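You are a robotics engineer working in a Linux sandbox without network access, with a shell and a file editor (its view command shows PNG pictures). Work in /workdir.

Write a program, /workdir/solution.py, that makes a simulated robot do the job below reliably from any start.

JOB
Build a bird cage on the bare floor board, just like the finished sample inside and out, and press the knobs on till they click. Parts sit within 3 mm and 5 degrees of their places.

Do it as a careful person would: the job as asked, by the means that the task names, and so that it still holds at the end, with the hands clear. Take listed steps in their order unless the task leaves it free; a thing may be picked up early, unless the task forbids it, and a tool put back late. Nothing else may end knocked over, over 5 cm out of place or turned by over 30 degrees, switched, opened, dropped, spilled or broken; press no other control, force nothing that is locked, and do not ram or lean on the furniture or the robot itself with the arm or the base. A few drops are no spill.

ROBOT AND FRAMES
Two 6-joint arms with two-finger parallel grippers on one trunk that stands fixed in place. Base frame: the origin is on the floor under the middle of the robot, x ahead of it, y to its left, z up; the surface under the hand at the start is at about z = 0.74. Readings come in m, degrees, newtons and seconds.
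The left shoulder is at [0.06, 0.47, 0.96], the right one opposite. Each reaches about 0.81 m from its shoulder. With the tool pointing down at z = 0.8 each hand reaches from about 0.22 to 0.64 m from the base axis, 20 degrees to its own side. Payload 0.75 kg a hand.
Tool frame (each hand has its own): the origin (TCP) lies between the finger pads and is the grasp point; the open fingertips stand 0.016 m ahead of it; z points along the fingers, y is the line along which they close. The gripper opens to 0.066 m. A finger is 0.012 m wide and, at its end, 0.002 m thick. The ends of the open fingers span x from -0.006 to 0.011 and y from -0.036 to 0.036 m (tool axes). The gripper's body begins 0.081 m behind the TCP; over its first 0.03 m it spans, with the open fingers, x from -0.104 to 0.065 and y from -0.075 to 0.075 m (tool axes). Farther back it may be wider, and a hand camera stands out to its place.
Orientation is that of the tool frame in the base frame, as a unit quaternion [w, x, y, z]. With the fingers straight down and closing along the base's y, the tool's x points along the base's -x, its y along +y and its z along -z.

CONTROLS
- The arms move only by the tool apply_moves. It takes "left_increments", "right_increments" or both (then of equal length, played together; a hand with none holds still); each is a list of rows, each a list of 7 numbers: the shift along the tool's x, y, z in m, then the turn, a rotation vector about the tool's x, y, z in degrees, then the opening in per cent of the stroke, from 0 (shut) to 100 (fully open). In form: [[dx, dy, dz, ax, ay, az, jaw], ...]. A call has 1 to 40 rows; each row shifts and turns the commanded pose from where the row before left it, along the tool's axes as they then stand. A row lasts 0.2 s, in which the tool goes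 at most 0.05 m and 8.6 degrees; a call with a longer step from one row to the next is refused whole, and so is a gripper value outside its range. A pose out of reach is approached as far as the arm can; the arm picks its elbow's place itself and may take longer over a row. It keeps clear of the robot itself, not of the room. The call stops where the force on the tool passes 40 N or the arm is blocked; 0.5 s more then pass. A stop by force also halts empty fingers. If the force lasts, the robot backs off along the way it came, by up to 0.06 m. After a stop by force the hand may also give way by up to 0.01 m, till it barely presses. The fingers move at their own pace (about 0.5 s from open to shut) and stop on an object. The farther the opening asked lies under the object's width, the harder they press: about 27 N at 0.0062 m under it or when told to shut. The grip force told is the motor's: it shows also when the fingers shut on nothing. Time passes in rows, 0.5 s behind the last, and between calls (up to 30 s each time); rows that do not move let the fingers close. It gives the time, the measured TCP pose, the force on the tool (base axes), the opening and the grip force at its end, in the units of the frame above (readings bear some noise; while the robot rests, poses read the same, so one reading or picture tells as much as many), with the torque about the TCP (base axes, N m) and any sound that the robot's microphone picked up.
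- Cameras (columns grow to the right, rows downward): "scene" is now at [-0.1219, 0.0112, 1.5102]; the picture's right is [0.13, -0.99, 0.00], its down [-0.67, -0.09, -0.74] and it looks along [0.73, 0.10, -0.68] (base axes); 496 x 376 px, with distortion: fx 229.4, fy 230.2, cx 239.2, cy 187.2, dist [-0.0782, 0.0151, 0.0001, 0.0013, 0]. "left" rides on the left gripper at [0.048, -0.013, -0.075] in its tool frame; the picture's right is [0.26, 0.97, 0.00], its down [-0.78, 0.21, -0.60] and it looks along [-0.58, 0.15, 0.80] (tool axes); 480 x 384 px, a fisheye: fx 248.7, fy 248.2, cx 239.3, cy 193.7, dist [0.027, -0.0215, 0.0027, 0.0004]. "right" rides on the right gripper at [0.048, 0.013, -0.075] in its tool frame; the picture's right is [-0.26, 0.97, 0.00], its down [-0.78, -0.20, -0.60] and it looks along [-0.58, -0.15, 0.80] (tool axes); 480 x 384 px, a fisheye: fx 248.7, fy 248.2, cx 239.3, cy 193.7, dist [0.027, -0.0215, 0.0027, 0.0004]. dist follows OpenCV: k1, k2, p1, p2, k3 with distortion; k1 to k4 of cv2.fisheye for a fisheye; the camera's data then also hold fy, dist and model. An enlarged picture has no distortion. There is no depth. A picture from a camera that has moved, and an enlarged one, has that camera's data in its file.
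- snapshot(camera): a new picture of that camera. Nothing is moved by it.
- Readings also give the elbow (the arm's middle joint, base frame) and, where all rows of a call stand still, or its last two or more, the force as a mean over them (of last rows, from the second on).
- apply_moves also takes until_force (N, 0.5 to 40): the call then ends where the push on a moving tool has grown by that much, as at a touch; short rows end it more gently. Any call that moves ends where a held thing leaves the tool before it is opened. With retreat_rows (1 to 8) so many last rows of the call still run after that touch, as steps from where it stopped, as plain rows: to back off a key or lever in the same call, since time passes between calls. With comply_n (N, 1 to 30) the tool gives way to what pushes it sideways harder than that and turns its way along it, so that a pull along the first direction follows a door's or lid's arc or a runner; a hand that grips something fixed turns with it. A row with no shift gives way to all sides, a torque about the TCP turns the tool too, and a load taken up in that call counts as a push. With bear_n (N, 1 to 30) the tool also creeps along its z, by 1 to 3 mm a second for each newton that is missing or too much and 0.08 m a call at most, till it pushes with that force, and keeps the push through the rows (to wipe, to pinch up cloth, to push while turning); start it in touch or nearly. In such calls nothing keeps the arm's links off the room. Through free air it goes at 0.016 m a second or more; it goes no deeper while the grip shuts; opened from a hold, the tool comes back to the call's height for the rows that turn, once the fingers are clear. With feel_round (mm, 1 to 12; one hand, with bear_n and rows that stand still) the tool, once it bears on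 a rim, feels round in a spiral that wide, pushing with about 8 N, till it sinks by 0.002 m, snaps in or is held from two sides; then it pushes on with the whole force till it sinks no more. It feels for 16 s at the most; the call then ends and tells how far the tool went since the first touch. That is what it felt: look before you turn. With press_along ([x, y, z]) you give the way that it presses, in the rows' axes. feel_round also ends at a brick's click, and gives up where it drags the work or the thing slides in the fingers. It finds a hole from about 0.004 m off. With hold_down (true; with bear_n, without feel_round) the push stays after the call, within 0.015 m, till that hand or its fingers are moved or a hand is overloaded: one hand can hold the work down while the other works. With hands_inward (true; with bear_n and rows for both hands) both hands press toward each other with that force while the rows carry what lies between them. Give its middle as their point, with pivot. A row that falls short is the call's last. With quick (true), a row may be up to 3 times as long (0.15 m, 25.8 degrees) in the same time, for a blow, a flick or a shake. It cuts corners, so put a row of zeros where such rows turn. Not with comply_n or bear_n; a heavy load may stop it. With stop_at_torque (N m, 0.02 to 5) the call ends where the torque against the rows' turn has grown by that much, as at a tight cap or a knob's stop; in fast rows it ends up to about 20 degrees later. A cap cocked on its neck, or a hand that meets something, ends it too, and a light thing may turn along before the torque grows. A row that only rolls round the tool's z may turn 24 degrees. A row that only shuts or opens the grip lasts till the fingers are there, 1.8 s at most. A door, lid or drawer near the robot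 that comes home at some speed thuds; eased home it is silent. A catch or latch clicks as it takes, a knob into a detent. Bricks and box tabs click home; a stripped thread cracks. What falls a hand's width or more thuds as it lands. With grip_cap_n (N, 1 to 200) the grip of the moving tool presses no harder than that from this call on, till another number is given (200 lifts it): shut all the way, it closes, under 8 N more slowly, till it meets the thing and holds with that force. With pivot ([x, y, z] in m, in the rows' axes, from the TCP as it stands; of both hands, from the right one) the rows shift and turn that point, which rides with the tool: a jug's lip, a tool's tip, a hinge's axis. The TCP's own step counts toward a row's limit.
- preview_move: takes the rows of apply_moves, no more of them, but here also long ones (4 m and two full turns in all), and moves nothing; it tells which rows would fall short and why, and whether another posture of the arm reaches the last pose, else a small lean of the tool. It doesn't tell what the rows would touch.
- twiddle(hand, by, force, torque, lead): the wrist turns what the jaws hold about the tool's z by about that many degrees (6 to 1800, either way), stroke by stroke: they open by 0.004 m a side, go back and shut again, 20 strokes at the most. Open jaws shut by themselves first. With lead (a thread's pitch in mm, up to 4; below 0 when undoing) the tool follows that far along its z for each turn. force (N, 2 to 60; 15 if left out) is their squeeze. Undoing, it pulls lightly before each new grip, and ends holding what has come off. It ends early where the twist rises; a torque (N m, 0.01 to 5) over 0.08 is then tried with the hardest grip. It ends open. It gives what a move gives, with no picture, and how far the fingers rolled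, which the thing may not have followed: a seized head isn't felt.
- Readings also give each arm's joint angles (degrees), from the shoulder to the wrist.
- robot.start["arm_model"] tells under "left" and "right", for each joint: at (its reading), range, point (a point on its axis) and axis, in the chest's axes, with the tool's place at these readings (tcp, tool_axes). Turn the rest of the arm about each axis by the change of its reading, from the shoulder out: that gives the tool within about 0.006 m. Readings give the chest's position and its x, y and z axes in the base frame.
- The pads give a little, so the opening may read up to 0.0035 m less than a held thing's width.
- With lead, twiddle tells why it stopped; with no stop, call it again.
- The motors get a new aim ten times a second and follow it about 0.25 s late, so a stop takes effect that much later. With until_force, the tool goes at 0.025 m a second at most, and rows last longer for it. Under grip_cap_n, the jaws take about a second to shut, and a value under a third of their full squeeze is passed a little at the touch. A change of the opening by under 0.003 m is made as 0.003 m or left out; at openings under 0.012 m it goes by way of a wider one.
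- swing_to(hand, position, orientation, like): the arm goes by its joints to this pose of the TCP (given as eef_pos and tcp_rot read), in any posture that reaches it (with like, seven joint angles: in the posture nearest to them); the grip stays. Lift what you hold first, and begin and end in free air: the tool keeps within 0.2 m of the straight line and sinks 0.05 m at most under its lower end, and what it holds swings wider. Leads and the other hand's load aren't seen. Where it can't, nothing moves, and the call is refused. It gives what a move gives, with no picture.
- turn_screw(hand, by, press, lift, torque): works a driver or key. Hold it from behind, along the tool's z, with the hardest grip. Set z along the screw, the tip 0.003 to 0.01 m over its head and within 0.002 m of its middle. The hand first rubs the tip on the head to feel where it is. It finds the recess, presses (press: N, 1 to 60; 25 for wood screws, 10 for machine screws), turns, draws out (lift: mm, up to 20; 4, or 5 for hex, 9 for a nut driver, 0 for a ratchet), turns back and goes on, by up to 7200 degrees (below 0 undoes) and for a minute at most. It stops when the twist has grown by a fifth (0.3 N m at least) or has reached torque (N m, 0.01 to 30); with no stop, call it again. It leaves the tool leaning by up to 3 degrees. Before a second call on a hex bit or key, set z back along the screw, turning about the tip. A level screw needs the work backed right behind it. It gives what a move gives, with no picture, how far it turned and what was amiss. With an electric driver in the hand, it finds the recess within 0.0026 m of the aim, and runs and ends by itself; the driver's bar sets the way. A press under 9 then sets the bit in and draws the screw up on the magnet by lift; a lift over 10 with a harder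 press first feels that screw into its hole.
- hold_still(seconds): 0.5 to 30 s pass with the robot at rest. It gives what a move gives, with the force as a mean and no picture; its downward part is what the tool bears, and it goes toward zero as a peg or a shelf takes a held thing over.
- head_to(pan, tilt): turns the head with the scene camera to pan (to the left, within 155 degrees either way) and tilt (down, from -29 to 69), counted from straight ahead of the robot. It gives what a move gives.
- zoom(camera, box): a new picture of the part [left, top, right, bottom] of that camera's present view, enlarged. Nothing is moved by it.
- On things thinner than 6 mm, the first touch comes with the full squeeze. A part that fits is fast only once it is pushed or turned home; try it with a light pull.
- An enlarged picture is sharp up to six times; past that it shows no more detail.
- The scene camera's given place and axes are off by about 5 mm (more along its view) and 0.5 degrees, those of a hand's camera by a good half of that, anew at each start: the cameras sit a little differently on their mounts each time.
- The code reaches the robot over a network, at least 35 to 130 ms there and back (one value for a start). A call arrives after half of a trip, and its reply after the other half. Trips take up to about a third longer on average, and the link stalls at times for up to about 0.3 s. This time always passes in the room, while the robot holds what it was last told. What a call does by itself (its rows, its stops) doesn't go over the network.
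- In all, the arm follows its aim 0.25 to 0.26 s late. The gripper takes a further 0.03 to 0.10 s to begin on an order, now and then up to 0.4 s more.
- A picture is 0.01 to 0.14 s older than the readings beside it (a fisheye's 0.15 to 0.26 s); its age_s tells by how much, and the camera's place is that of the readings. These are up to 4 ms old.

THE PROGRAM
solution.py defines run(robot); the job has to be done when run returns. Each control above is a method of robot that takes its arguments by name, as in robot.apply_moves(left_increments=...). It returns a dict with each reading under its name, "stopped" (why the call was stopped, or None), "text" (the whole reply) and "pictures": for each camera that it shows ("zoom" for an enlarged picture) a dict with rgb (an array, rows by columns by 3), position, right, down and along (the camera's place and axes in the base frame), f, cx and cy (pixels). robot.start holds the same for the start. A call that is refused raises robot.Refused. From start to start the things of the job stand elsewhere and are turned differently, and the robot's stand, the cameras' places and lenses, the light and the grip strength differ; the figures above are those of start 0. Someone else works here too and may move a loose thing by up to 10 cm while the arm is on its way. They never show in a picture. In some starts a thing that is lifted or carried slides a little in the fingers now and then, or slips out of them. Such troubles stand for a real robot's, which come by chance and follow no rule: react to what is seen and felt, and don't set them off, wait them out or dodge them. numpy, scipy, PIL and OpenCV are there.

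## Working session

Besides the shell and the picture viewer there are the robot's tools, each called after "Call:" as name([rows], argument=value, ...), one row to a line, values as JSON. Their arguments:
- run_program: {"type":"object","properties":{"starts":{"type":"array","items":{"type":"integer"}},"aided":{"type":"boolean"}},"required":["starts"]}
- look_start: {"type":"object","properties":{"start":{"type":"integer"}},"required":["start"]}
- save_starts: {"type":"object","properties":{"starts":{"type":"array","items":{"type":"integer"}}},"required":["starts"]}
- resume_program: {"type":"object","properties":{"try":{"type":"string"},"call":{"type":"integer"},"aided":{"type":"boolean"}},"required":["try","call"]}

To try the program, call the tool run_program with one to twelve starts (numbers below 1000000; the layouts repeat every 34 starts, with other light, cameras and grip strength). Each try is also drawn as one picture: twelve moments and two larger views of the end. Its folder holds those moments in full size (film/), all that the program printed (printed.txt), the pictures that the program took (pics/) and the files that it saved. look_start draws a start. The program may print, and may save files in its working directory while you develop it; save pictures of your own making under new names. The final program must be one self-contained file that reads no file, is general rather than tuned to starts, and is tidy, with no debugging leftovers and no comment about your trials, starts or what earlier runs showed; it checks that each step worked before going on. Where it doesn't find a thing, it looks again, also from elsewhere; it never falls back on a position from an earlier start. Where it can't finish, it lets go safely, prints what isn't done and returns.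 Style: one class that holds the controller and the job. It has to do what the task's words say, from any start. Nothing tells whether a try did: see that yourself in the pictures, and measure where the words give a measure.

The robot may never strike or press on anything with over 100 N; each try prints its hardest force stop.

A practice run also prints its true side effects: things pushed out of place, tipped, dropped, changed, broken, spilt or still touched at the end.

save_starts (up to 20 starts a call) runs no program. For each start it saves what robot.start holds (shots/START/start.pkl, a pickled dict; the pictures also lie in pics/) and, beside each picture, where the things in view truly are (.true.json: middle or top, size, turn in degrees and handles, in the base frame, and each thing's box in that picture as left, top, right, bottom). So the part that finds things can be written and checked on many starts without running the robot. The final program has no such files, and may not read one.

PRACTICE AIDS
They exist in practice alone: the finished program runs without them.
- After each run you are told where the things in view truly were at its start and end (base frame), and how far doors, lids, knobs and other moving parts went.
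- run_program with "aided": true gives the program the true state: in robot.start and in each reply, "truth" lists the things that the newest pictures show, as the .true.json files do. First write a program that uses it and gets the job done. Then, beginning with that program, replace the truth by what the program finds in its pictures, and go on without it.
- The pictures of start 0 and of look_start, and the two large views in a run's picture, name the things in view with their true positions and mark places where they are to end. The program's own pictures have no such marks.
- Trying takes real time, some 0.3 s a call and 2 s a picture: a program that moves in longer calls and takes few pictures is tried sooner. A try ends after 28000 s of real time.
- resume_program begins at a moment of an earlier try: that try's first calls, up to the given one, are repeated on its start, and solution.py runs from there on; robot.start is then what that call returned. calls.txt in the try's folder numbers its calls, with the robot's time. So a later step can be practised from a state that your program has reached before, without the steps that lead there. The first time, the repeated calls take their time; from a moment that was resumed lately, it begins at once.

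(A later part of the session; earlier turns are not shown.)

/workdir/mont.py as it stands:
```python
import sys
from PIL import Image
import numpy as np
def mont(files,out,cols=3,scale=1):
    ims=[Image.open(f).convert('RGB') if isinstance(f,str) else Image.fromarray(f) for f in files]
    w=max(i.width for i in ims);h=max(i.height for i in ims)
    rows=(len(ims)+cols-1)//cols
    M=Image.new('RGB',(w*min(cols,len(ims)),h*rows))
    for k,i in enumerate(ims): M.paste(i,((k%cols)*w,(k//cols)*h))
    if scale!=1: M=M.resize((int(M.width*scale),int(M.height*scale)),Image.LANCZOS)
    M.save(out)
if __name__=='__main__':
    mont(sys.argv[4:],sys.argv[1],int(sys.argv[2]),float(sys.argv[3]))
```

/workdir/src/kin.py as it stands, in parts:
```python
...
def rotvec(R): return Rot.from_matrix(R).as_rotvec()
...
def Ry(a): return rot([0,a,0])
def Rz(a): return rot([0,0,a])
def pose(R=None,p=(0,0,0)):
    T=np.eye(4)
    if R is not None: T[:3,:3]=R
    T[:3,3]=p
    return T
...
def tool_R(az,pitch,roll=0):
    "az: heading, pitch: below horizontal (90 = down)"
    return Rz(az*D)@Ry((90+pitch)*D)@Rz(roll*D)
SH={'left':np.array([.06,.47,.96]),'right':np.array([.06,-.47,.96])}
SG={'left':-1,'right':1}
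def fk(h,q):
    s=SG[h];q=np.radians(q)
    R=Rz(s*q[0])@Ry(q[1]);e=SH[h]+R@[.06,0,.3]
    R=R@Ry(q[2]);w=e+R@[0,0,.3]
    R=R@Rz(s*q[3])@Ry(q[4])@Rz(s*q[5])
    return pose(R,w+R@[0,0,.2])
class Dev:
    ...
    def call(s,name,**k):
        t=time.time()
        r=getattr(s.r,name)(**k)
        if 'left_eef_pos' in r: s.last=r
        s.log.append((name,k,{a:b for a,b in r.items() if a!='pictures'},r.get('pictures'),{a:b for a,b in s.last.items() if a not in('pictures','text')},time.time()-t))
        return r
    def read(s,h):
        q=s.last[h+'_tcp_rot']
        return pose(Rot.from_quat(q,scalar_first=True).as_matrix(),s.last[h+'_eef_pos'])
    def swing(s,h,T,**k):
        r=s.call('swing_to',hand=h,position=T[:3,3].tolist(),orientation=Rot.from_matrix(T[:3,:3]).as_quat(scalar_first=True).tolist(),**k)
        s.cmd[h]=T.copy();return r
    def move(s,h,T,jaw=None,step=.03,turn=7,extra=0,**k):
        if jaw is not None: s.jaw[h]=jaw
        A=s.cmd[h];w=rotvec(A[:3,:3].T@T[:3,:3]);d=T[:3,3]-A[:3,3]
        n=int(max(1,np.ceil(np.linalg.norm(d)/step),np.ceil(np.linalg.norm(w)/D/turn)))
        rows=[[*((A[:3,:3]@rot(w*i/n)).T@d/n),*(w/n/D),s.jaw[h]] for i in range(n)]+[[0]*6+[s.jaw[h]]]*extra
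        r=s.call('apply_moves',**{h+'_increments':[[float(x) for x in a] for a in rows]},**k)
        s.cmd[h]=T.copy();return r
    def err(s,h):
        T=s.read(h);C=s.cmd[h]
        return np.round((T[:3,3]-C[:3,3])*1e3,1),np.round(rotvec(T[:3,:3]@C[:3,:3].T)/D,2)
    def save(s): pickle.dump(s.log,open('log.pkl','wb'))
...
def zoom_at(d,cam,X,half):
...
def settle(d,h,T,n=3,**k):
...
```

Call:
run_program(starts=[0], aided=true)

```text
start 0: the program ran to its end; ended at 37 s after 46 calls; force stops 0; side effects: cage post0 is still touched; picture: runs/006_start0/film.png
truly, at the start (base frame, m): cage floor board middle [0.523, 0.126, 0.75], turned 91.0 degrees; cage post middle [0.352, -0.177, 0.84], turned -89.0 degrees; cage post middle [0.353, -0.227, 0.84], turned -89.0 degrees; cage post middle [0.354, -0.277, 0.84], turned -89.0 degrees; cage post middle [0.355, -0.327, 0.84], turned -89.0 degrees; short cage wall middle [0.458, 0.393, 0.822], turned -68.0 degrees; short cage wall middle [0.523, 0.42, 0.822], turned -68.0 degrees; cage door wall middle [0.587, 0.446, 0.822], turned -68.0 degrees; long cage wall middle [0.652, 0.472, 0.822], turned -68.0 degrees; bird perch middle [0.351, -0.127, 0.788], turned -89.0 degrees; seed cup middle [0.439, -0.093, 0.756], turned -95.0 degrees; cage roof middle [0.523, -0.326, 0.76], turned 77.0 degrees; corner knob middle [0.281, 0.193, 0.75], turned -108.0 degrees; corner knob middle [0.262, -0.024, 0.75], turned -94.0 degrees; corner knob middle [0.373, 0.426, 0.75], turned 6.0 degrees; corner knob middle [0.289, -0.181, 0.75], turned -85.0 degrees
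truly, at the end (base frame, m): cage floor board middle [0.523, 0.126, 0.75], turned 91.0 degrees; cage post middle [0.387, -0.038, 0.99], turned -94.0 degrees; cage post middle [0.353, -0.227, 0.84], turned -89.0 degrees; cage post middle [0.354, -0.277, 0.84], turned -89.0 degrees; cage post middle [0.355, -0.327, 0.84], turned -89.0 degrees; short cage wall middle [0.458, 0.393, 0.822], turned -68.0 degrees; short cage wall middle [0.523, 0.42, 0.822], turned -68.0 degrees; cage door wall middle [0.587, 0.446, 0.822], turned -68.0 degrees; long cage wall middle [0.652, 0.472, 0.822], turned -68.0 degrees; bird perch middle [0.351, -0.127, 0.788], turned -89.0 degrees; seed cup middle [0.439, -0.093, 0.756], turned -95.0 degrees; cage roof middle [0.523, -0.326, 0.76], turned 77.0 degrees; corner knob middle [0.281, 0.193, 0.75], turned -108.0 degrees; corner knob middle [0.262, -0.024, 0.75], turned -94.0 degrees; corner knob middle [0.373, 0.426, 0.75], turned 6.0 degrees; corner knob middle [0.289, -0.181, 0.75], turned -85.0 degrees
settle right [ 0.3 -0.3  0. ] (array([ 1. , -0.3,  5.9]), array([ 0.34, -0.11, -0.31])) None
settle right [0.2 0.4 0.7] (array([-2.3, -0.3, -0.5]), array([ 0.34,  0.35, -0.2 ])) None
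settle right [-0.2  0.7 -0.5] (array([-0.3,  1.4,  4.1]), array([ 0.46, -0.11, -0.08])) None
settle right [0.6 0.7 2.2] (array([ 0.9,  1.9, -9.9]), array([-0.01,  1.49, -0.08])) None
settle right [-0.3  0.4  0.5] (array([ 0.5,  4.4, -4. ]), array([-0.24,  0.69, -0.08])) None
settle right [-0.2 -0.2 -1.5] (array([0. , 4.2, 4.3]), array([ 0.57, -0.11, -0.08])) None
time_s: 22.1
left_eef_pos: [0.3009, 0.4494, 1.0954]
left_tcp_rot: [-0.009, -0.001, 1.0, 0.0]
left_force: [3.4, -0.5, 1.2]
left_mean force: [3.59, -0.56, 0.77]
left_torque: [-0.04, -0.08, 0.08]
left_gripper_width: 0.0659
left_grasp_force: 0.0
left_joint angles: [4.8, -21.2, 0.0, 104.6, 0.1, 97.6, 4.9]
left_elbow: [0.0069, 0.474, 1.261]
right_eef_pos: [0.353, -0.179, 0.8982]
right_tcp_rot: [0.001, -0.011, 1.0, 0.004]
right_force: [3.8, 3.7, 7.1]
right_mean force: [3.14, 3.11, 6.25]
right_torque: [-0.24, 0.18, 0.0]
right_gripper_width: 0.0195
right_grasp_force: 27.4
right_joint angles: [44.7, 16.6, 0.0, 99.7, 0.3, 63.3, 43.3]
right_elbow: [0.1611, -0.3701, 1.231]
right joints allow a turn about the tool's z of: [130.0, -210.0]
chest position: [-0.0003, 0.0, 0.9599]
chest axes: [[1.0, 0.0, 0.0001], [0.0, 1.0, 0.0], [-0.0001, 0.0, 1.0]]
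head pan, tilt: [7.5, 42.5]
settle right [1.  0.9 1.2] (array([-0.2, -0.7,  4.1]), array([ 0.46, -0.11, -0.2 ])) None
[{'name': 'cage post', 'centre': [0.354, -0.168, 1.044], 'size': [0.02, 0.02, 0.187], 'yaw': -94.0, 'tilt': 2, 'foot_top_z': [0.95, 1.138]}, {'name': 'cage post', 'centre': [0.353, -0.227, 0.84], 'size': [0.02, 0.02, 0.187], 'yaw': -89.0, 'tilt': 0, 'foot_top_z': [0.747, 0.934]}, {'name': 'cage post', 'centre': [0.354, -0.277, 0.84], 'size': [0.02, 0.02, 0.187], 'yaw': -89.0, 'tilt': 0, 'foot_top_z': [0.747, 0.934]}, {'name': 'cage post', 'centre': [0.355, -0.327, 0.84], 'size': [0.02, 0.02, 0.187], 'yaw': -89.0, 'tilt': 0, 'foot_top_z': [0.747, 0.934]}]
settle right [-13.  -48.3  16.7] (array([ -54.5, -197.3,   82.7]), array([ 0.34,  0.23, -0.08])) None
settle left [ 0.6 -1.3 -0.1] (array([-0.4,  1.3, -8.9]), array([0.85, 0.69, 0.01])) None
```

```bash
cd /workdir; ls runs/006_start0/pics/*.png | xargs -n1 basename | tr '\n' ' '; python3 mont.py v/m.png 4 1 $(ls runs/006_start0/pics/*.png | grep -v 000_)
```

```text
000_left.png 000_right.png 000_scene.png 004_right.png 005_zoom.png 006_zoom.png 007_zoom.png 013_right.png 014_zoom.png 015_zoom.png 025_right.png 030_right.png 033_right.png 038_right.png 049_left.png 050_zoom.png 051_zoom.png 052_zoom.png 
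```

View /workdir/v/m.png

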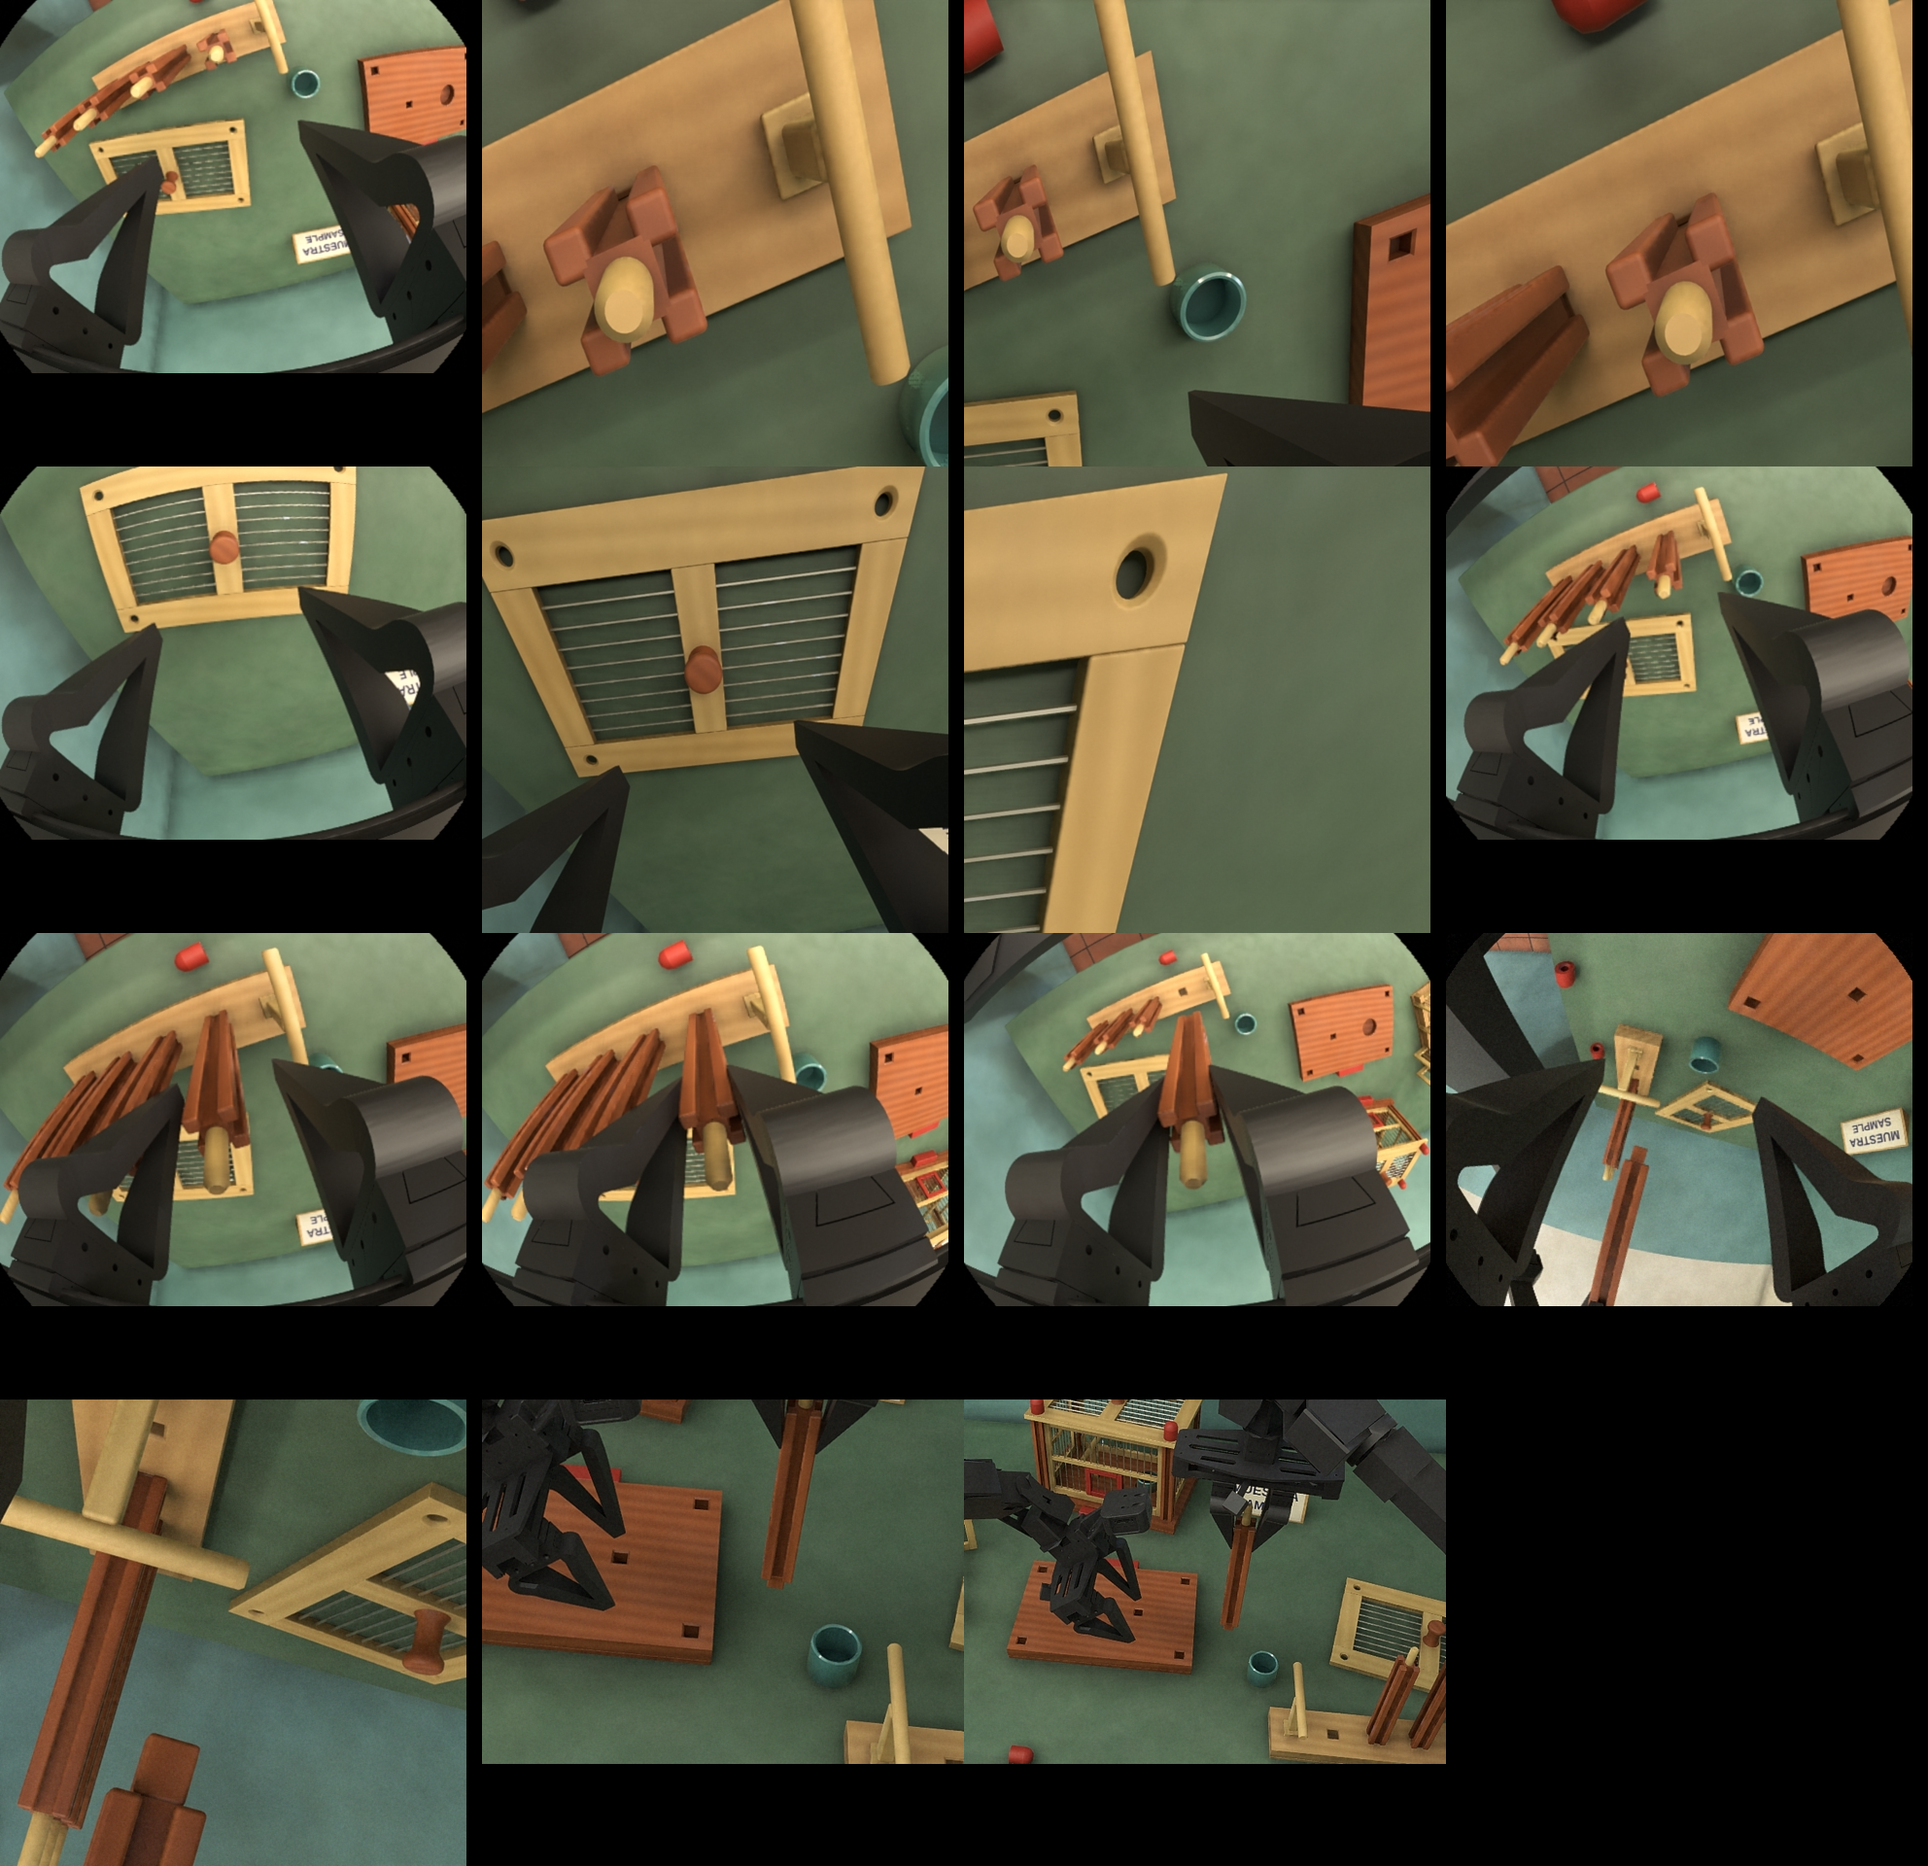

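```bash
cd /workdir; cat > e3.py <<'E'
def tr(d,n): return [(t['centre'],t['yaw'],t['tilt']) for t in d.last['truth'] if n in t['name']]
def run(robot):
    d=Dev(robot)
    h='left'
    d.swing('right',pose(tool_R(0,90),[.3,-.45,1.1]))
    settle(d,h,pose(tool_R(22,50),[.38,.36,1.0]),n=0)
    settle(d,h,pose(tool_R(22,50),[.37,.355,.9]),n=1)
    d.call('snapshot',camera=h)
    zoom_at(d,h,[.458,.393,.82],130)
    zoom_at(d,h,[.478,.345,.765],50)
    settle(d,h,pose(tool_R(22,50),[.38,.36,1.0]),n=0)
    settle(d,h,pose(tool_R(-20,80),[.5,.27,1.0]),n=0)
    d.call('snapshot',camera=h)
    settle(d,h,pose(tool_R(60,70),[.54,.27,.95]),n=0)
    d.call('snapshot',camera=h)
    zoom_at(d,h,[.55,.40,.8],110)
    # drag the board by its perch socket
    settle(d,h,pose(tool_R(-40,70),[.46,.15,.95]),n=0,jaw=0)
    settle(d,h,pose(tool_R(-40,70),[.53,.178,.80]),n=1)
    settle(d,h,pose(tool_R(-40,70),[.53,.178,.77]),n=1)
    d.call('snapshot',camera=h);print(tr(d,'board'))
    for i in range(4):
        r=d.move(h,pose(tool_R(-40,70),[.53-.04*(i+1),.178,.768]),step=.01,extra=2)
        d.call('snapshot',camera=h);print(r['stopped'],r['left_force'],d.err(h),tr(d,'board'))
    settle(d,h,pose(tool_R(-40,70),[.38,.178,.9]),n=0)
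    # push the wall rack
    settle(d,h,pose(tool_R(22,70),[.38,.36,.92]),n=0)
    settle(d,h,pose(tool_R(22,70),[.40,.37,.77]),n=1)
    for i in range(3):
        r=d.move(h,pose(tool_R(22,70),[.40+.0185*(i+1),.37+.0075*(i+1),.766]),step=.005,extra=2)
        d.call('snapshot',camera=h);print(r['stopped'],r['left_force'],d.err(h),tr(d,'long'))
    settle(d,h,pose(tool_R(22,70),[.36,.36,.92]),n=0)
    d.save()
E
cat src/kin.py e3.py > solution.py
```

```text
(no output)
```

Call:
run_program(starts=[0], aided=true)

```text
start 0: the program ran to its end; ended at 42 s after 38 calls; force stops 0; side effects: none; picture: runs/007_start0/film.png
truly, at the start (base frame, m): cage floor board middle [0.523, 0.126, 0.75], turned 91.0 degrees; cage post middle [0.352, -0.177, 0.84], turned -89.0 degrees; cage post middle [0.353, -0.227, 0.84], turned -89.0 degrees; cage post middle [0.354, -0.277, 0.84], turned -89.0 degrees; cage post middle [0.355, -0.327, 0.84], turned -89.0 degrees; short cage wall middle [0.458, 0.393, 0.822], turned -68.0 degrees; short cage wall middle [0.523, 0.42, 0.822], turned -68.0 degrees; cage door wall middle [0.587, 0.446, 0.822], turned -68.0 degrees; long cage wall middle [0.652, 0.472, 0.822], turned -68.0 degrees; bird perch middle [0.351, -0.127, 0.788], turned -89.0 degrees; seed cup middle [0.439, -0.093, 0.756], turned -95.0 degrees; cage roof middle [0.523, -0.326, 0.76], turned 77.0 degrees; corner knob middle [0.281, 0.193, 0.75], turned -108.0 degrees; corner knob middle [0.262, -0.024, 0.75], turned -94.0 degrees; corner knob middle [0.373, 0.426, 0.75], turned 6.0 degrees; corner knob middle [0.289, -0.181, 0.75], turned -85.0 degrees
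truly, at the end (base frame, m): cage floor board middle [0.417, 0.138, 0.75], turned 111.0 degrees; cage post middle [0.352, -0.177, 0.84], turned -89.0 degrees; cage post middle [0.353, -0.227, 0.84], turned -89.0 degrees; cage post middle [0.354, -0.277, 0.84], turned -89.0 degrees; cage post middle [0.355, -0.327, 0.84], turned -89.0 degrees; short cage wall middle [0.46, 0.393, 0.822], turned -68.0 degrees; short cage wall middle [0.525, 0.42, 0.822], turned -68.0 degrees; cage door wall middle [0.59, 0.446, 0.822], turned -68.0 degrees; long cage wall middle [0.655, 0.472, 0.822], turned -68.0 degrees; bird perch middle [0.351, -0.127, 0.788], turned -89.0 degrees; seed cup middle [0.439, -0.093, 0.756], turned -95.0 degrees; cage roof middle [0.523, -0.326, 0.76], turned 77.0 degrees; corner knob middle [0.277, 0.193, 0.75], turned 174.0 degrees; corner knob middle [0.262, -0.024, 0.75], turned -94.0 degrees; corner knob middle [0.373, 0.426, 0.75], turned 6.0 degrees; corner knob middle [0.289, -0.181, 0.75], turned -85.0 degrees
settle left [-0.2 -2.5 -1.8] (array([-0.2, -2.5, -1.8]), array([-0.54,  0.59,  0.06])) None
settle left [ 0.5 -0.9 -0.8] (array([ 1.8, -2.3,  3.7]), array([-0.58, -0.57,  0.46])) None
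settle left [-2.7  0.2 -6.2] (array([-2.7,  0.2, -6.2]), array([0.46, 0.56, 0.04])) None
settle left [-2.4  0.7 -1.1] (array([-2.4,  0.7, -1.1]), array([-0.16,  0.24, -0.14])) None
settle left [-1.4  1.4 -0.3] (array([-1.4,  1.4, -0.3]), array([-0.24,  0.43,  0.1 ])) None
settle left [ 2.   0.7 -8.3] (array([ 2. ,  0.7, -8.3]), array([0.6 , 0.7 , 0.41])) None
settle left [ 0.4 -0.8  0.6] (array([-2.5,  0.4,  1.3]), array([-0.05,  0.17,  0.2 ])) None
settle left [ 2.4 -1.9  7.2] (array([ 4.5, -4. , 14.8]), array([-0.66, -0.85,  0.15])) None
[([0.523, 0.126, 0.75], 91.0, 0)]
None [14.1, -7.2, -3.3] (array([ 8. ,  4.4, -1.4]), array([-0.25, -0.31,  1.07])) [([0.517, 0.127, 0.75], 92.0, 0)]
None [12.4, -5.8, -3.2] (array([ 8.5,  4.9, -0.2]), array([-0.25, -0.31,  1.07])) [([0.484, 0.131, 0.75], 98.0, 0)]
None [12.9, -6.7, -3.5] (array([9. , 3.5, 0.6]), array([-0.27, -0.31,  1.18])) [([0.451, 0.135, 0.75], 105.0, 0)]
None [11.2, -6.0, -2.0] (array([10.9,  3. ,  1.4]), array([-0.39, -0.62,  1.19])) [([0.419, 0.138, 0.75], 110.0, 0)]
settle left [-1.8  1.2 -9.7] (array([-1.8,  1.2, -9.7]), array([0.74, 0.63, 0.18])) None
settle left [-0.1 -1.3 -2.3] (array([-0.1, -1.3, -2.3]), array([-0.03,  0.65,  0.02])) None
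settle left [ 3.6 -1.6  1.5] (array([ 4.5, -4.3,  5.8]), array([-0.41, -0.85, -0.21])) None
None [-11.8, 2.2, 8.7] (array([-0.1, -5.7,  5.5]), array([-0.77, -0.57,  0.2 ])) [([0.652, 0.472, 0.822], -68.0, 0)]
None [-10.9, 1.0, 8.9] (array([ 0.1, -7.9,  4.9]), array([-0.51, -0.61, -0.58])) [([0.653, 0.472, 0.822], -68.0, 0)]
None [-18.9, 0.1, 15.0] (array([ -4.5, -11.1,   4.4]), array([-0.93, -0.26,  0.09])) [([0.655, 0.472, 0.822], -68.0, 0)]
settle left [ 1.1 -0.8 -1.7] (array([ 1.1, -0.8, -1.7]), array([-0.07,  0.16,  0.12])) None
```

```bash
cd /workdir; ls runs/007_start0/pics/*.png | xargs -n1 basename | tr '\n' ' '; python3 mont.py v/m.png 4 1 $(ls runs/007_start0/pics/*.png | grep -v 000_ | sed -n '1,8p;11,14p')
```

```text
000_left.png 000_right.png 000_scene.png 006_left.png 007_zoom.png 008_zoom.png 011_left.png 014_left.png 015_zoom.png 022_left.png 024_left.png 027_left.png 029_left.png 031_left.png 039_left.png 041_left.png 043_left.png 
```

View /workdir/v/m.png

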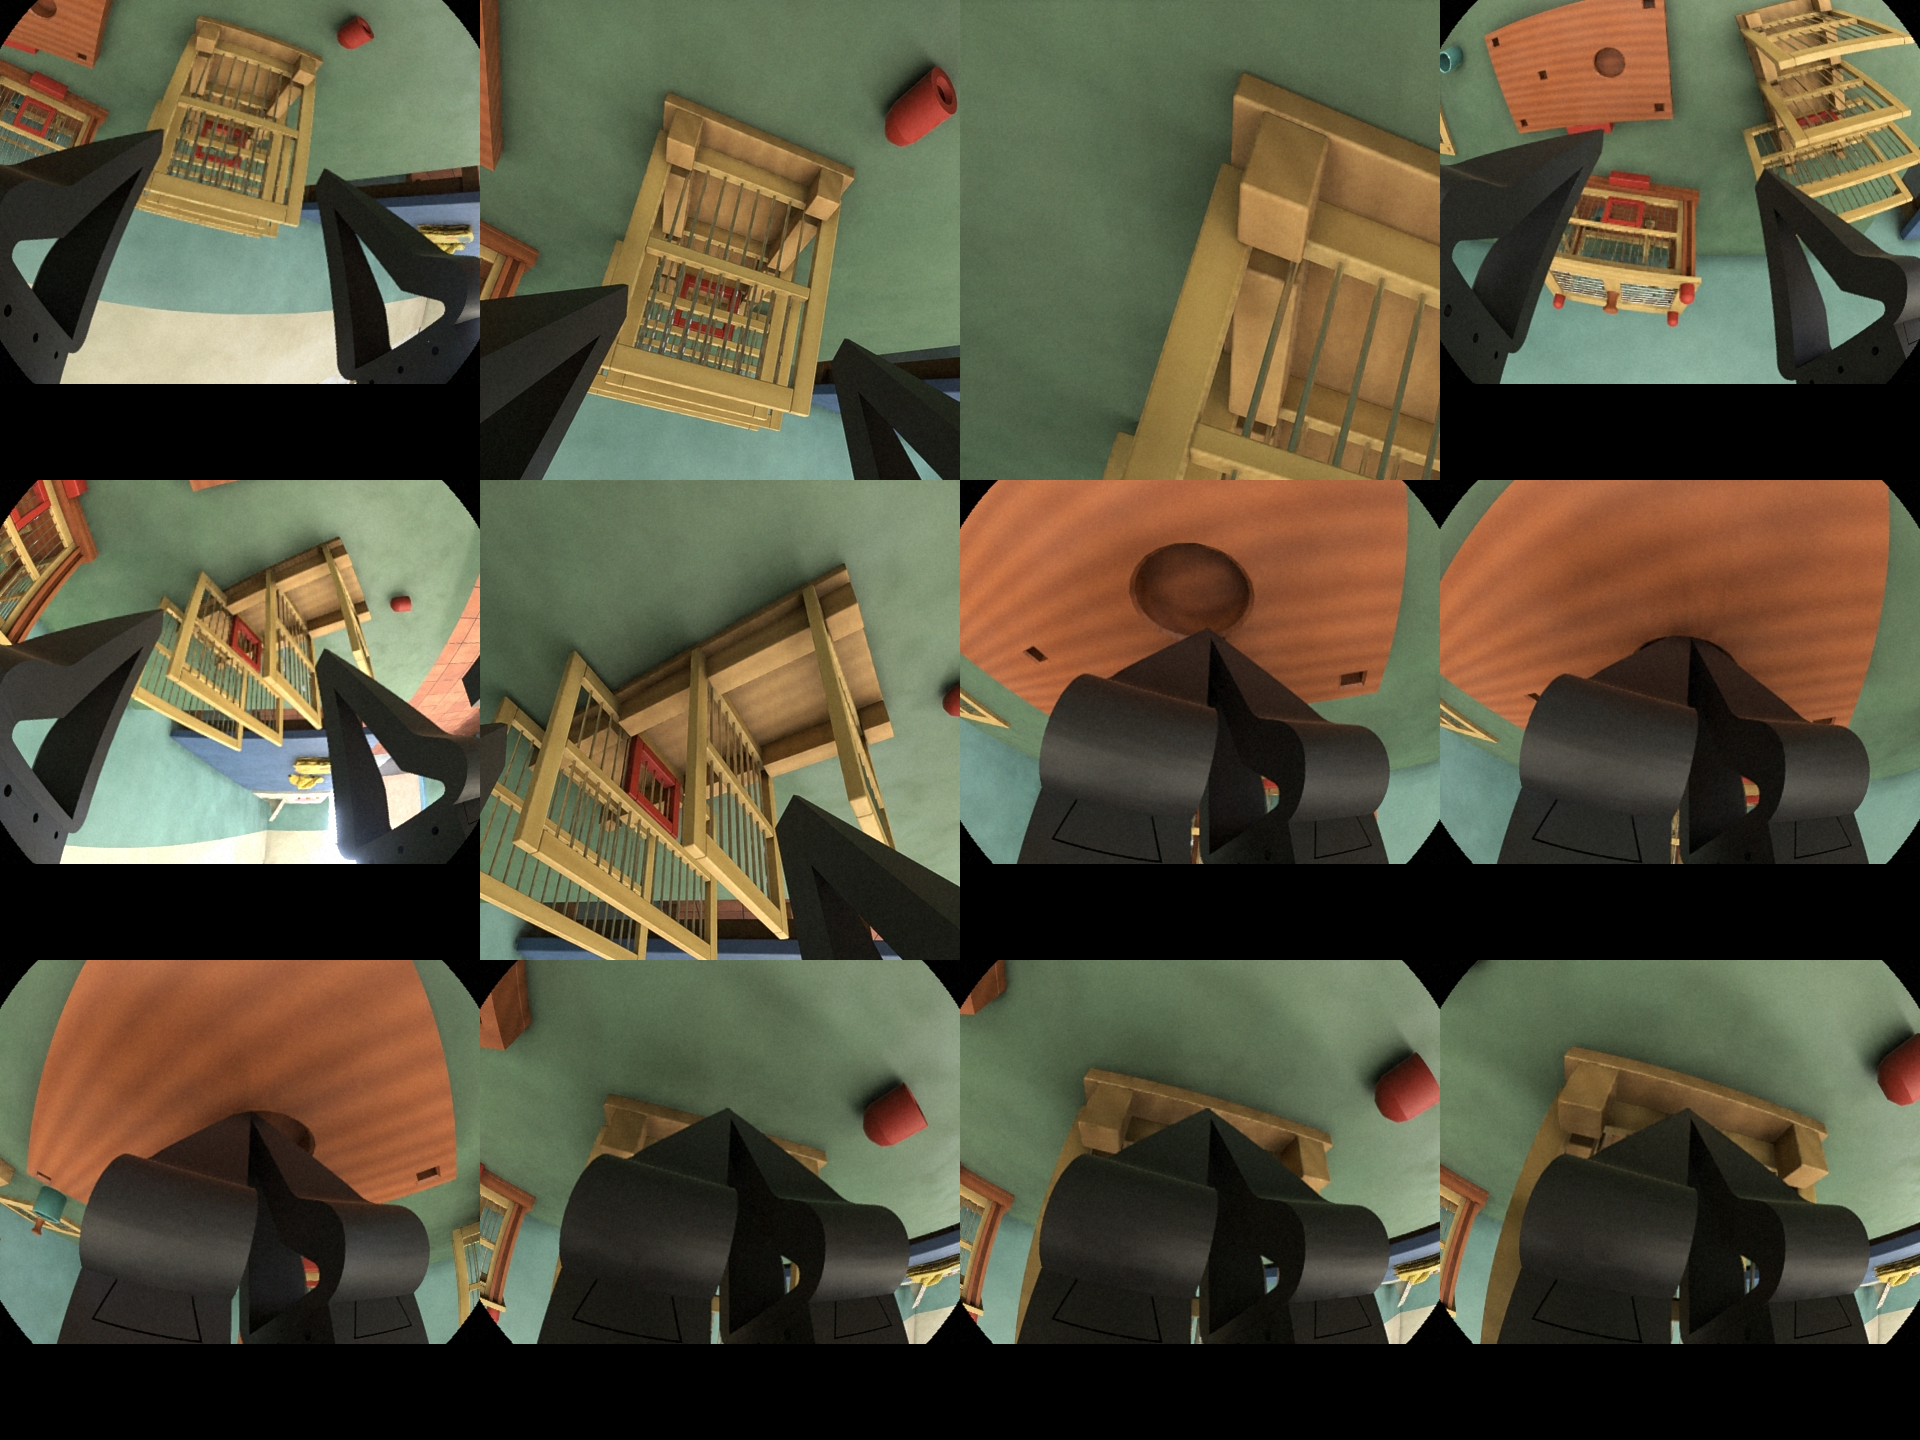

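```bash
cd /workdir; cat >> src/kin.py <<'E'
L1=np.hypot(.06,.3);A1=np.arctan2(.06,.3)
def ik(h,T,near):
    s=SG[h];w=T[:3,3]-.2*T[:3,2]-SH[h];r=np.hypot(w[0],w[1]);L=np.linalg.norm(w)
    c=(L*L-L1*L1-.09)/(2*L1*.3)
    if abs(c)>1: return None
    b=np.arccos(c);az=np.arctan2(w[1],w[0])
    q1=np.arctan2(r,w[2])-np.arctan2(.3*np.sin(b),L1+.3*np.cos(b))-A1;q2=b+A1
    M=(Rz(az)@Ry(q1+q2)).T@T[:3,:3];out=[]
    for f in(1,-1):
        q4=f*np.arccos(np.clip(M[2,2],-1,1));q3=np.arctan2(f*M[1,2],f*M[0,2]);q5=np.arctan2(f*M[2,1],-f*M[2,0])
        out.append(np.degrees([s*az,q1,q2,s*q3,q4,s*q5]))
    return min(out,key=lambda q:np.abs(q-near).sum())
def joints(r,h):
    from scipy.optimize import least_squares
    q0=np.array(r[h+'_joint angles'])[[0,1,3,4,5,6]];Rm=Rot.from_quat(r[h+'_tcp_rot'],scalar_first=True).as_matrix()
    def f(q):
        T=fk(h,q);e=SH[h]+Rz(SG[h]*q[0]*D)@Ry(q[1]*D)@[.06,0,.3]
        return np.r_[(q-q0)/.03,(T[:3,3]-r[h+'_eef_pos'])/1e-4,(e-r[h+'_elbow'])/1e-4,rotvec(T[:3,:3]@Rm.T)/1e-3]
    return least_squares(f,q0).x
E
cat > e4.py <<'E'
def run(robot):
    d=Dev(robot)
    h='right';rec=[]
    d.swing('left',pose(tool_R(0,90),[.3,.45,1.1]))
    T=pose(tool_R(75,35),[.45,.02,1.0])
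    d.swing(h,T)
    q=ik(h,T,np.array(d.last[h+'_joint angles'])[[0,1,3,4,5,6]])
    def go(dq,tag,extra=0,**k):
        nonlocal q
        q=q+dq
        r=d.move(h,fk(h,q),extra=extra,**k);rec.append((tag,q.copy(),{a:b for a,b in r.items() if a!='pictures'}))
    z=np.zeros(6);u=np.array([.1,-.1,.1,.2,-.2,.2])
    for i in range(4): go(z,'zero')
    for i in range(12): go(u,'up')
    for i in range(3): go(z,'zero')
    r=d.call('hold_still',seconds=5);rec.append(('hold',q.copy(),r))
    for i in range(20): go(-u,'down')
    for i in range(3): go(z,'zero',extra=10)
    for m in(10,-10,20,-20,50,-50):
        go(u*m,'big%d'%m); go(z,'zero');go(z,'zero')
    for m in(10,-10):
        go(u*m,'slow%d'%m,step=.001); go(z,'zero')
    pickle.dump(rec,open('rec.pkl','wb'))
E
cat src/kin.py e4.py > solution.py
```

```text
(no output)
```

Call:
run_program(starts=[0])

```text
start 0: the program ran to its end; ended at 72 s after 67 calls; force stops 0; side effects: none; picture: runs/008_start0/film.png
truly, at the start (base frame, m): cage floor board middle [0.523, 0.126, 0.75], turned 91.0 degrees; cage post middle [0.352, -0.177, 0.84], turned -89.0 degrees; cage post middle [0.353, -0.227, 0.84], turned -89.0 degrees; cage post middle [0.354, -0.277, 0.84], turned -89.0 degrees; cage post middle [0.355, -0.327, 0.84], turned -89.0 degrees; short cage wall middle [0.458, 0.393, 0.822], turned -68.0 degrees; short cage wall middle [0.523, 0.42, 0.822], turned -68.0 degrees; cage door wall middle [0.587, 0.446, 0.822], turned -68.0 degrees; long cage wall middle [0.652, 0.472, 0.822], turned -68.0 degrees; bird perch middle [0.351, -0.127, 0.788], turned -89.0 degrees; seed cup middle [0.439, -0.093, 0.756], turned -95.0 degrees; cage roof middle [0.523, -0.326, 0.76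], turned 77.0 degrees; corner knob middle [0.281, 0.193, 0.75], turned -108.0 degrees; corner knob middle [0.262, -0.024, 0.75], turned -94.0 degrees; corner knob middle [0.373, 0.426, 0.75], turned 6.0 degrees; corner knob middle [0.289, -0.181, 0.75], turned -85.0 degrees
truly, at the end (base frame, m): cage floor board middle [0.523, 0.126, 0.75], turned 91.0 degrees; cage post middle [0.352, -0.177, 0.84], turned -89.0 degrees; cage post middle [0.353, -0.227, 0.84], turned -89.0 degrees; cage post middle [0.354, -0.277, 0.84], turned -89.0 degrees; cage post middle [0.355, -0.327, 0.84], turned -89.0 degrees; short cage wall middle [0.458, 0.393, 0.822], turned -68.0 degrees; short cage wall middle [0.523, 0.42, 0.822], turned -68.0 degrees; cage door wall middle [0.587, 0.446, 0.822], turned -68.0 degrees; long cage wall middle [0.652, 0.472, 0.822], turned -68.0 degrees; bird perch middle [0.351, -0.127, 0.788], turned -89.0 degrees; seed cup middle [0.439, -0.093, 0.756], turned -95.0 degrees; cage roof middle [0.523, -0.326, 0.76], turned 77.0 degrees; corner knob middle [0.281, 0.193, 0.75], turned -108.0 degrees; corner knob middle [0.262, -0.024, 0.75], turned -94.0 degrees; corner knob middle [0.373, 0.426, 0.75], turned 6.0 degrees; corner knob middle [0.289, -0.181, 0.75], turned -85.0 degrees
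```

```bash
cd /workdir; cat > an.py <<'E'
import sys;exec(open('src/kin.py').read())
np.set_printoptions(precision=2,suppress=True,linewidth=200,floatmode='fixed',sign=' ')
rec=pickle.load(open(sys.argv[1]+'/rec.pkl','rb'));h='right';q0=rec[0][1];print(q0);prev=None
for tag,q,r in rec:
    m=joints(r,h)
    print(tag.ljust(8),'%5.1f'%r['time_s'],'meas',m-q0,'err',m-q,np.round(r[h+'_force']).astype(int))
E
python3 an.py runs/008_start0
```

```text
[ 43.66  27.63  78.48  50.04  33.76 -64.03]
zero       4.5 meas [ 0.10  0.37  0.18 -0.06  0.16 -0.08] err [ 0.10  0.37  0.18 -0.06  0.16 -0.08] [ 1  1  4]
zero       5.3 meas [ 0.10  0.44  0.15 -0.05  0.18 -0.07] err [ 0.10  0.44  0.15 -0.05  0.18 -0.07] [ 1  2  4]
zero       6.0 meas [ 0.10  0.45  0.17 -0.05  0.19 -0.07] err [ 0.10  0.45  0.17 -0.05  0.19 -0.07] [ 2  1  3]
zero       6.8 meas [ 0.11  0.48  0.18 -0.05  0.20 -0.07] err [ 0.11  0.48  0.18 -0.05  0.20 -0.07] [ 2  2  2]
up         7.6 meas [ 0.10  0.47  0.23 -0.23  0.17  0.04] err [ 0.00  0.57  0.13 -0.43  0.37 -0.16] [ 2  1  2]
up         8.4 meas [ 0.08  0.48  0.24  0.07 -0.06  0.25] err [-0.12  0.68  0.04 -0.33  0.34 -0.15] [-1 -2  2]
up         9.2 meas [ 0.11  0.49  0.28  0.27 -0.40  0.25] err [-0.19  0.79 -0.02 -0.33  0.20 -0.35] [ 4  4  3]
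up         9.9 meas [ 0.30  0.50  0.40  0.36 -0.73  0.63] err [-0.10  0.90 -0.00 -0.44  0.07 -0.17] [ 6  4  3]
up        10.7 meas [ 0.32  0.51  0.54  0.56 -0.81  0.75] err [-0.18  1.01  0.04 -0.44  0.19 -0.25] [ 1  1  1]
up        11.5 meas [ 0.54  0.46  0.60  0.34 -0.83  1.82] err [-0.06  1.06  0.00 -0.86  0.37  0.62] [ 1  1  2]
up        12.3 meas [ 0.56  0.45  0.71  0.94 -1.29  1.72] err [-0.14  1.15  0.01 -0.46  0.11  0.32] [ 8  6  2]
up        13.0 meas [ 0.65  0.48  0.75  0.95 -1.31  1.73] err [-0.15  1.28 -0.05 -0.65  0.29  0.13] [ 8  7  2]
up        14.0 meas [ 0.84  0.45  1.12  1.54 -1.90  1.73] err [-0.06  1.35  0.22 -0.26 -0.10 -0.07] [ 7  7  0]
up        14.8 meas [ 0.85  0.45  1.11  1.85 -1.91  1.84] err [-0.15  1.45  0.11 -0.15  0.09 -0.16] [ 5  5  0]
up        15.6 meas [ 0.87  0.39  1.19  1.94 -1.94  1.83] err [-0.23  1.49  0.09 -0.26  0.26 -0.37] [ 3  3 -2]
up        16.4 meas [ 1.14  0.43  1.18  2.06 -2.33  2.13] err [-0.06  1.63 -0.02 -0.34  0.07 -0.27] [ 10  10   1]
zero      17.1 meas [ 1.13  0.42  1.22  2.08 -2.33  2.14] err [-0.07  1.62  0.02 -0.32  0.07 -0.26] [ 11   8   1]
zero      17.9 meas [ 1.16  0.39  1.26  2.06 -2.36  2.15] err [-0.04  1.59  0.06 -0.34  0.04 -0.25] [ 10   8   1]
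zero      18.7 meas [ 1.14  0.33  1.33  2.06 -2.34  2.15] err [-0.06  1.53  0.13 -0.34  0.06 -0.25] [ 9  7  0]
hold      24.2 meas [ 1.13  0.26  1.42  2.06 -2.32  2.15] err [-0.07  1.46  0.22 -0.34  0.08 -0.25] [ 5  6  0]
down      25.0 meas [ 1.13  0.26  1.42  1.85 -2.22  2.54] err [ 0.03  1.36  0.32 -0.35 -0.02  0.34] [ 0  1 -2]
down      25.8 meas [ 1.16  0.28  1.39  1.97 -1.94  1.85] err [ 0.16  1.28  0.39 -0.03  0.06 -0.15] [-1  1 -2]
down      26.6 meas [ 1.09  0.27  1.41  2.04 -1.96  1.34] err [ 0.19  1.17  0.51  0.24 -0.16 -0.46] [-1  1  0]
down      27.4 meas [ 1.07  0.26  1.40  1.06 -1.63  2.04] err [ 0.27  1.06  0.60 -0.54 -0.03  0.44] [-4 -3 -1]
down      28.2 meas [ 0.92  0.32  1.32  1.36 -1.55  1.33] err [ 0.22  1.02  0.62 -0.04 -0.15 -0.07] [-4 -4 -2]
down      29.0 meas [ 0.91  0.32  1.31  1.36 -1.54  1.23] err [ 0.31  0.92  0.71  0.16 -0.34  0.03] [-4 -2  0]
down      29.8 meas [ 0.86  0.32  1.28  0.55 -1.11  1.53] err [ 0.36  0.82  0.78 -0.45 -0.11  0.53] [-6 -5  0]
down      30.6 meas [ 0.64  0.27  1.30  0.93 -1.17  0.53] err [ 0.24  0.67  0.90  0.13 -0.37 -0.27] [-6 -4 -1]
down      31.3 meas [ 0.63  0.27  1.11  0.15 -0.75  1.04] err [ 0.33  0.57  0.81 -0.45 -0.15  0.44] [-10  -8  -1]
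down      32.4 meas [ 0.51  0.31  0.87 -0.43 -0.42  1.15] err [ 0.31  0.51  0.67 -0.83 -0.02  0.75] [-10  -8   0]
down      33.2 meas [ 0.38  0.32  0.85 -0.23 -0.37  0.65] err [ 0.28  0.42  0.75 -0.43 -0.17  0.45] [-7 -6 -1]
down      34.0 meas [ 0.06  0.47  0.75 -0.25  0.25  0.13] err [ 0.06  0.47  0.75 -0.25  0.25  0.13] [-11  -9  -1]
down      34.7 meas [ 0.01  0.58  0.66 -0.23  0.31  0.03] err [ 0.11  0.48  0.76 -0.03  0.11  0.23] [-12  -9   0]
down      35.5 meas [ 0.00  0.60  0.57 -0.63  0.38 -0.46] err [ 0.20  0.40  0.77 -0.23 -0.02 -0.06] [-5 -4  1]
down      36.3 meas [-0.00  0.68  0.58 -0.98  0.45 -0.48] err [ 0.30  0.38  0.88 -0.38 -0.15  0.12] [-11 -10  -2]
down      37.1 meas [-0.20  0.74  0.49 -0.93  0.52 -0.66] err [ 0.20  0.34  0.89 -0.13 -0.28  0.14] [-9 -7  0]
down      37.9 meas [-0.20  0.86  0.47 -1.15  0.56 -0.66] err [ 0.30  0.36  0.97 -0.15 -0.44  0.34] [-9 -7 -1]
down      38.6 meas [-0.44  1.07  0.20 -1.21  1.27 -1.04] err [ 0.16  0.47  0.80 -0.01  0.07  0.16] [-12  -9  -1]
down      39.4 meas [-0.46  1.09  0.18 -1.37  1.27 -1.26] err [ 0.24  0.39  0.88  0.03 -0.13  0.14] [-6 -5  0]
down      40.2 meas [-0.55  1.25 -0.00 -1.74  1.49 -1.35] err [ 0.25  0.45  0.80 -0.14 -0.11  0.25] [-11  -9  -2]
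zero      43.0 meas [-0.60  1.31 -0.13 -1.73  1.58 -1.35] err [ 0.20  0.51  0.67 -0.13 -0.02  0.25] [-7 -5  0]
zero      45.8 meas [-0.59  1.33 -0.17 -1.72  1.55 -1.35] err [ 0.21  0.53  0.63 -0.12 -0.05  0.25] [-6 -4  0]
zero      48.6 meas [-0.63  1.41 -0.28 -1.71  1.61 -1.36] err [ 0.17  0.61  0.52 -0.11  0.01  0.24] [-5 -4  1]
big10     49.3 meas [ 0.03  1.35  0.14 -0.26 -0.03  0.34] err [-0.17  1.55 -0.06 -0.66  0.37 -0.06] [ 10   7   0]
zero      50.1 meas [ 0.07  1.35  0.15 -0.25 -0.12  0.74] err [-0.13  1.55 -0.05 -0.65  0.28  0.34] [ 10   8   1]
zero      50.9 meas [ 0.08  1.35  0.17 -0.26 -0.12  0.74] err [-0.12  1.55 -0.03 -0.66  0.28  0.34] [ 10   7   1]
big-10    51.7 meas [-0.70  1.38  0.12 -1.25  1.27 -1.68] err [ 0.10  0.58  0.92  0.35 -0.33 -0.08] [-5 -5 -1]
zero      52.5 meas [-0.71  1.37  0.12 -1.25  1.27 -1.68] err [ 0.09  0.57  0.92  0.35 -0.33 -0.08] [-6 -5 -1]
zero      53.2 meas [-0.70  1.39  0.10 -1.24  1.27 -1.68] err [ 0.10  0.59  0.90  0.36 -0.33 -0.08] [-5 -4 -2]
big20     54.2 meas [ 1.01  0.86  1.24  2.35 -1.79  1.94] err [-0.19  2.06  0.04 -0.05  0.61 -0.46] [14 11 -3]
zero      55.0 meas [ 0.98  0.78  1.26  2.26 -1.83  2.34] err [-0.22  1.98  0.06 -0.14  0.57 -0.06] [13 12 -3]
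zero      55.8 meas [ 1.00  0.76  1.29  2.26 -1.90  2.34] err [-0.20  1.96  0.09 -0.14  0.50 -0.06] [13 12 -3]
big-20    56.7 meas [-0.77  1.01  0.27 -1.55  1.57 -1.56] err [ 0.03  0.21  1.07  0.05 -0.03  0.04] [-11  -9  -1]
zero      57.5 meas [-0.77  1.09  0.19 -1.63  1.65 -1.55] err [ 0.03  0.29  0.99 -0.03  0.05  0.05] [-11 -11  -1]
zero      58.3 meas [-0.77  1.10  0.14 -1.64  1.66 -1.55] err [ 0.03  0.30  0.94 -0.04  0.06  0.05] [-10  -9  -1]
big50     59.5 meas [ 4.13 -2.15  4.18  7.94 -7.84  8.22] err [-0.07  2.05 -0.02 -0.46  0.56 -0.18] [13 12 -2]
zero      60.2 meas [ 4.11 -2.20  4.26  7.97 -7.91  8.24] err [-0.09  2.00  0.06 -0.43  0.49 -0.16] [11 12 -3]
zero      61.0 meas [ 4.11 -2.21  4.27  7.97 -7.90  8.24] err [-0.09  1.99  0.07 -0.43  0.50 -0.16] [11 12 -2]
big-50    62.2 meas [-0.58  0.96  0.50 -1.86  1.03 -0.86] err [ 0.22  0.16  1.30 -0.26 -0.57  0.74] [-12  -9  -2]
zero      63.0 meas [-0.58  1.23  0.00 -2.05  1.64 -1.35] err [ 0.22  0.43  0.80 -0.45  0.04  0.25] [-10  -8   0]
zero      63.8 meas [-0.59  1.25 -0.02 -1.97  1.62 -1.37] err [ 0.21  0.45  0.78 -0.37  0.02  0.23] [-9 -8  0]
slow10    67.0 meas [ 0.00  1.21  0.17 -0.05 -0.00  0.92] err [-0.20  1.41 -0.03 -0.45  0.40  0.52] [ 9  7  0]
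zero      67.8 meas [ 0.04  1.16  0.22 -0.07 -0.11  0.92] err [-0.16  1.36  0.02 -0.47  0.29  0.52] [ 8  6  0]
slow-10   71.0 meas [-0.57  1.22  0.27 -1.62  1.25 -1.64] err [ 0.23  0.42  1.07 -0.02 -0.35 -0.04] [-9 -8 -1]
zero      71.8 meas [-0.58  1.22  0.26 -1.62  1.24 -1.64] err [ 0.22  0.42  1.06 -0.02 -0.36 -0.04] [-8 -7 -2]
```

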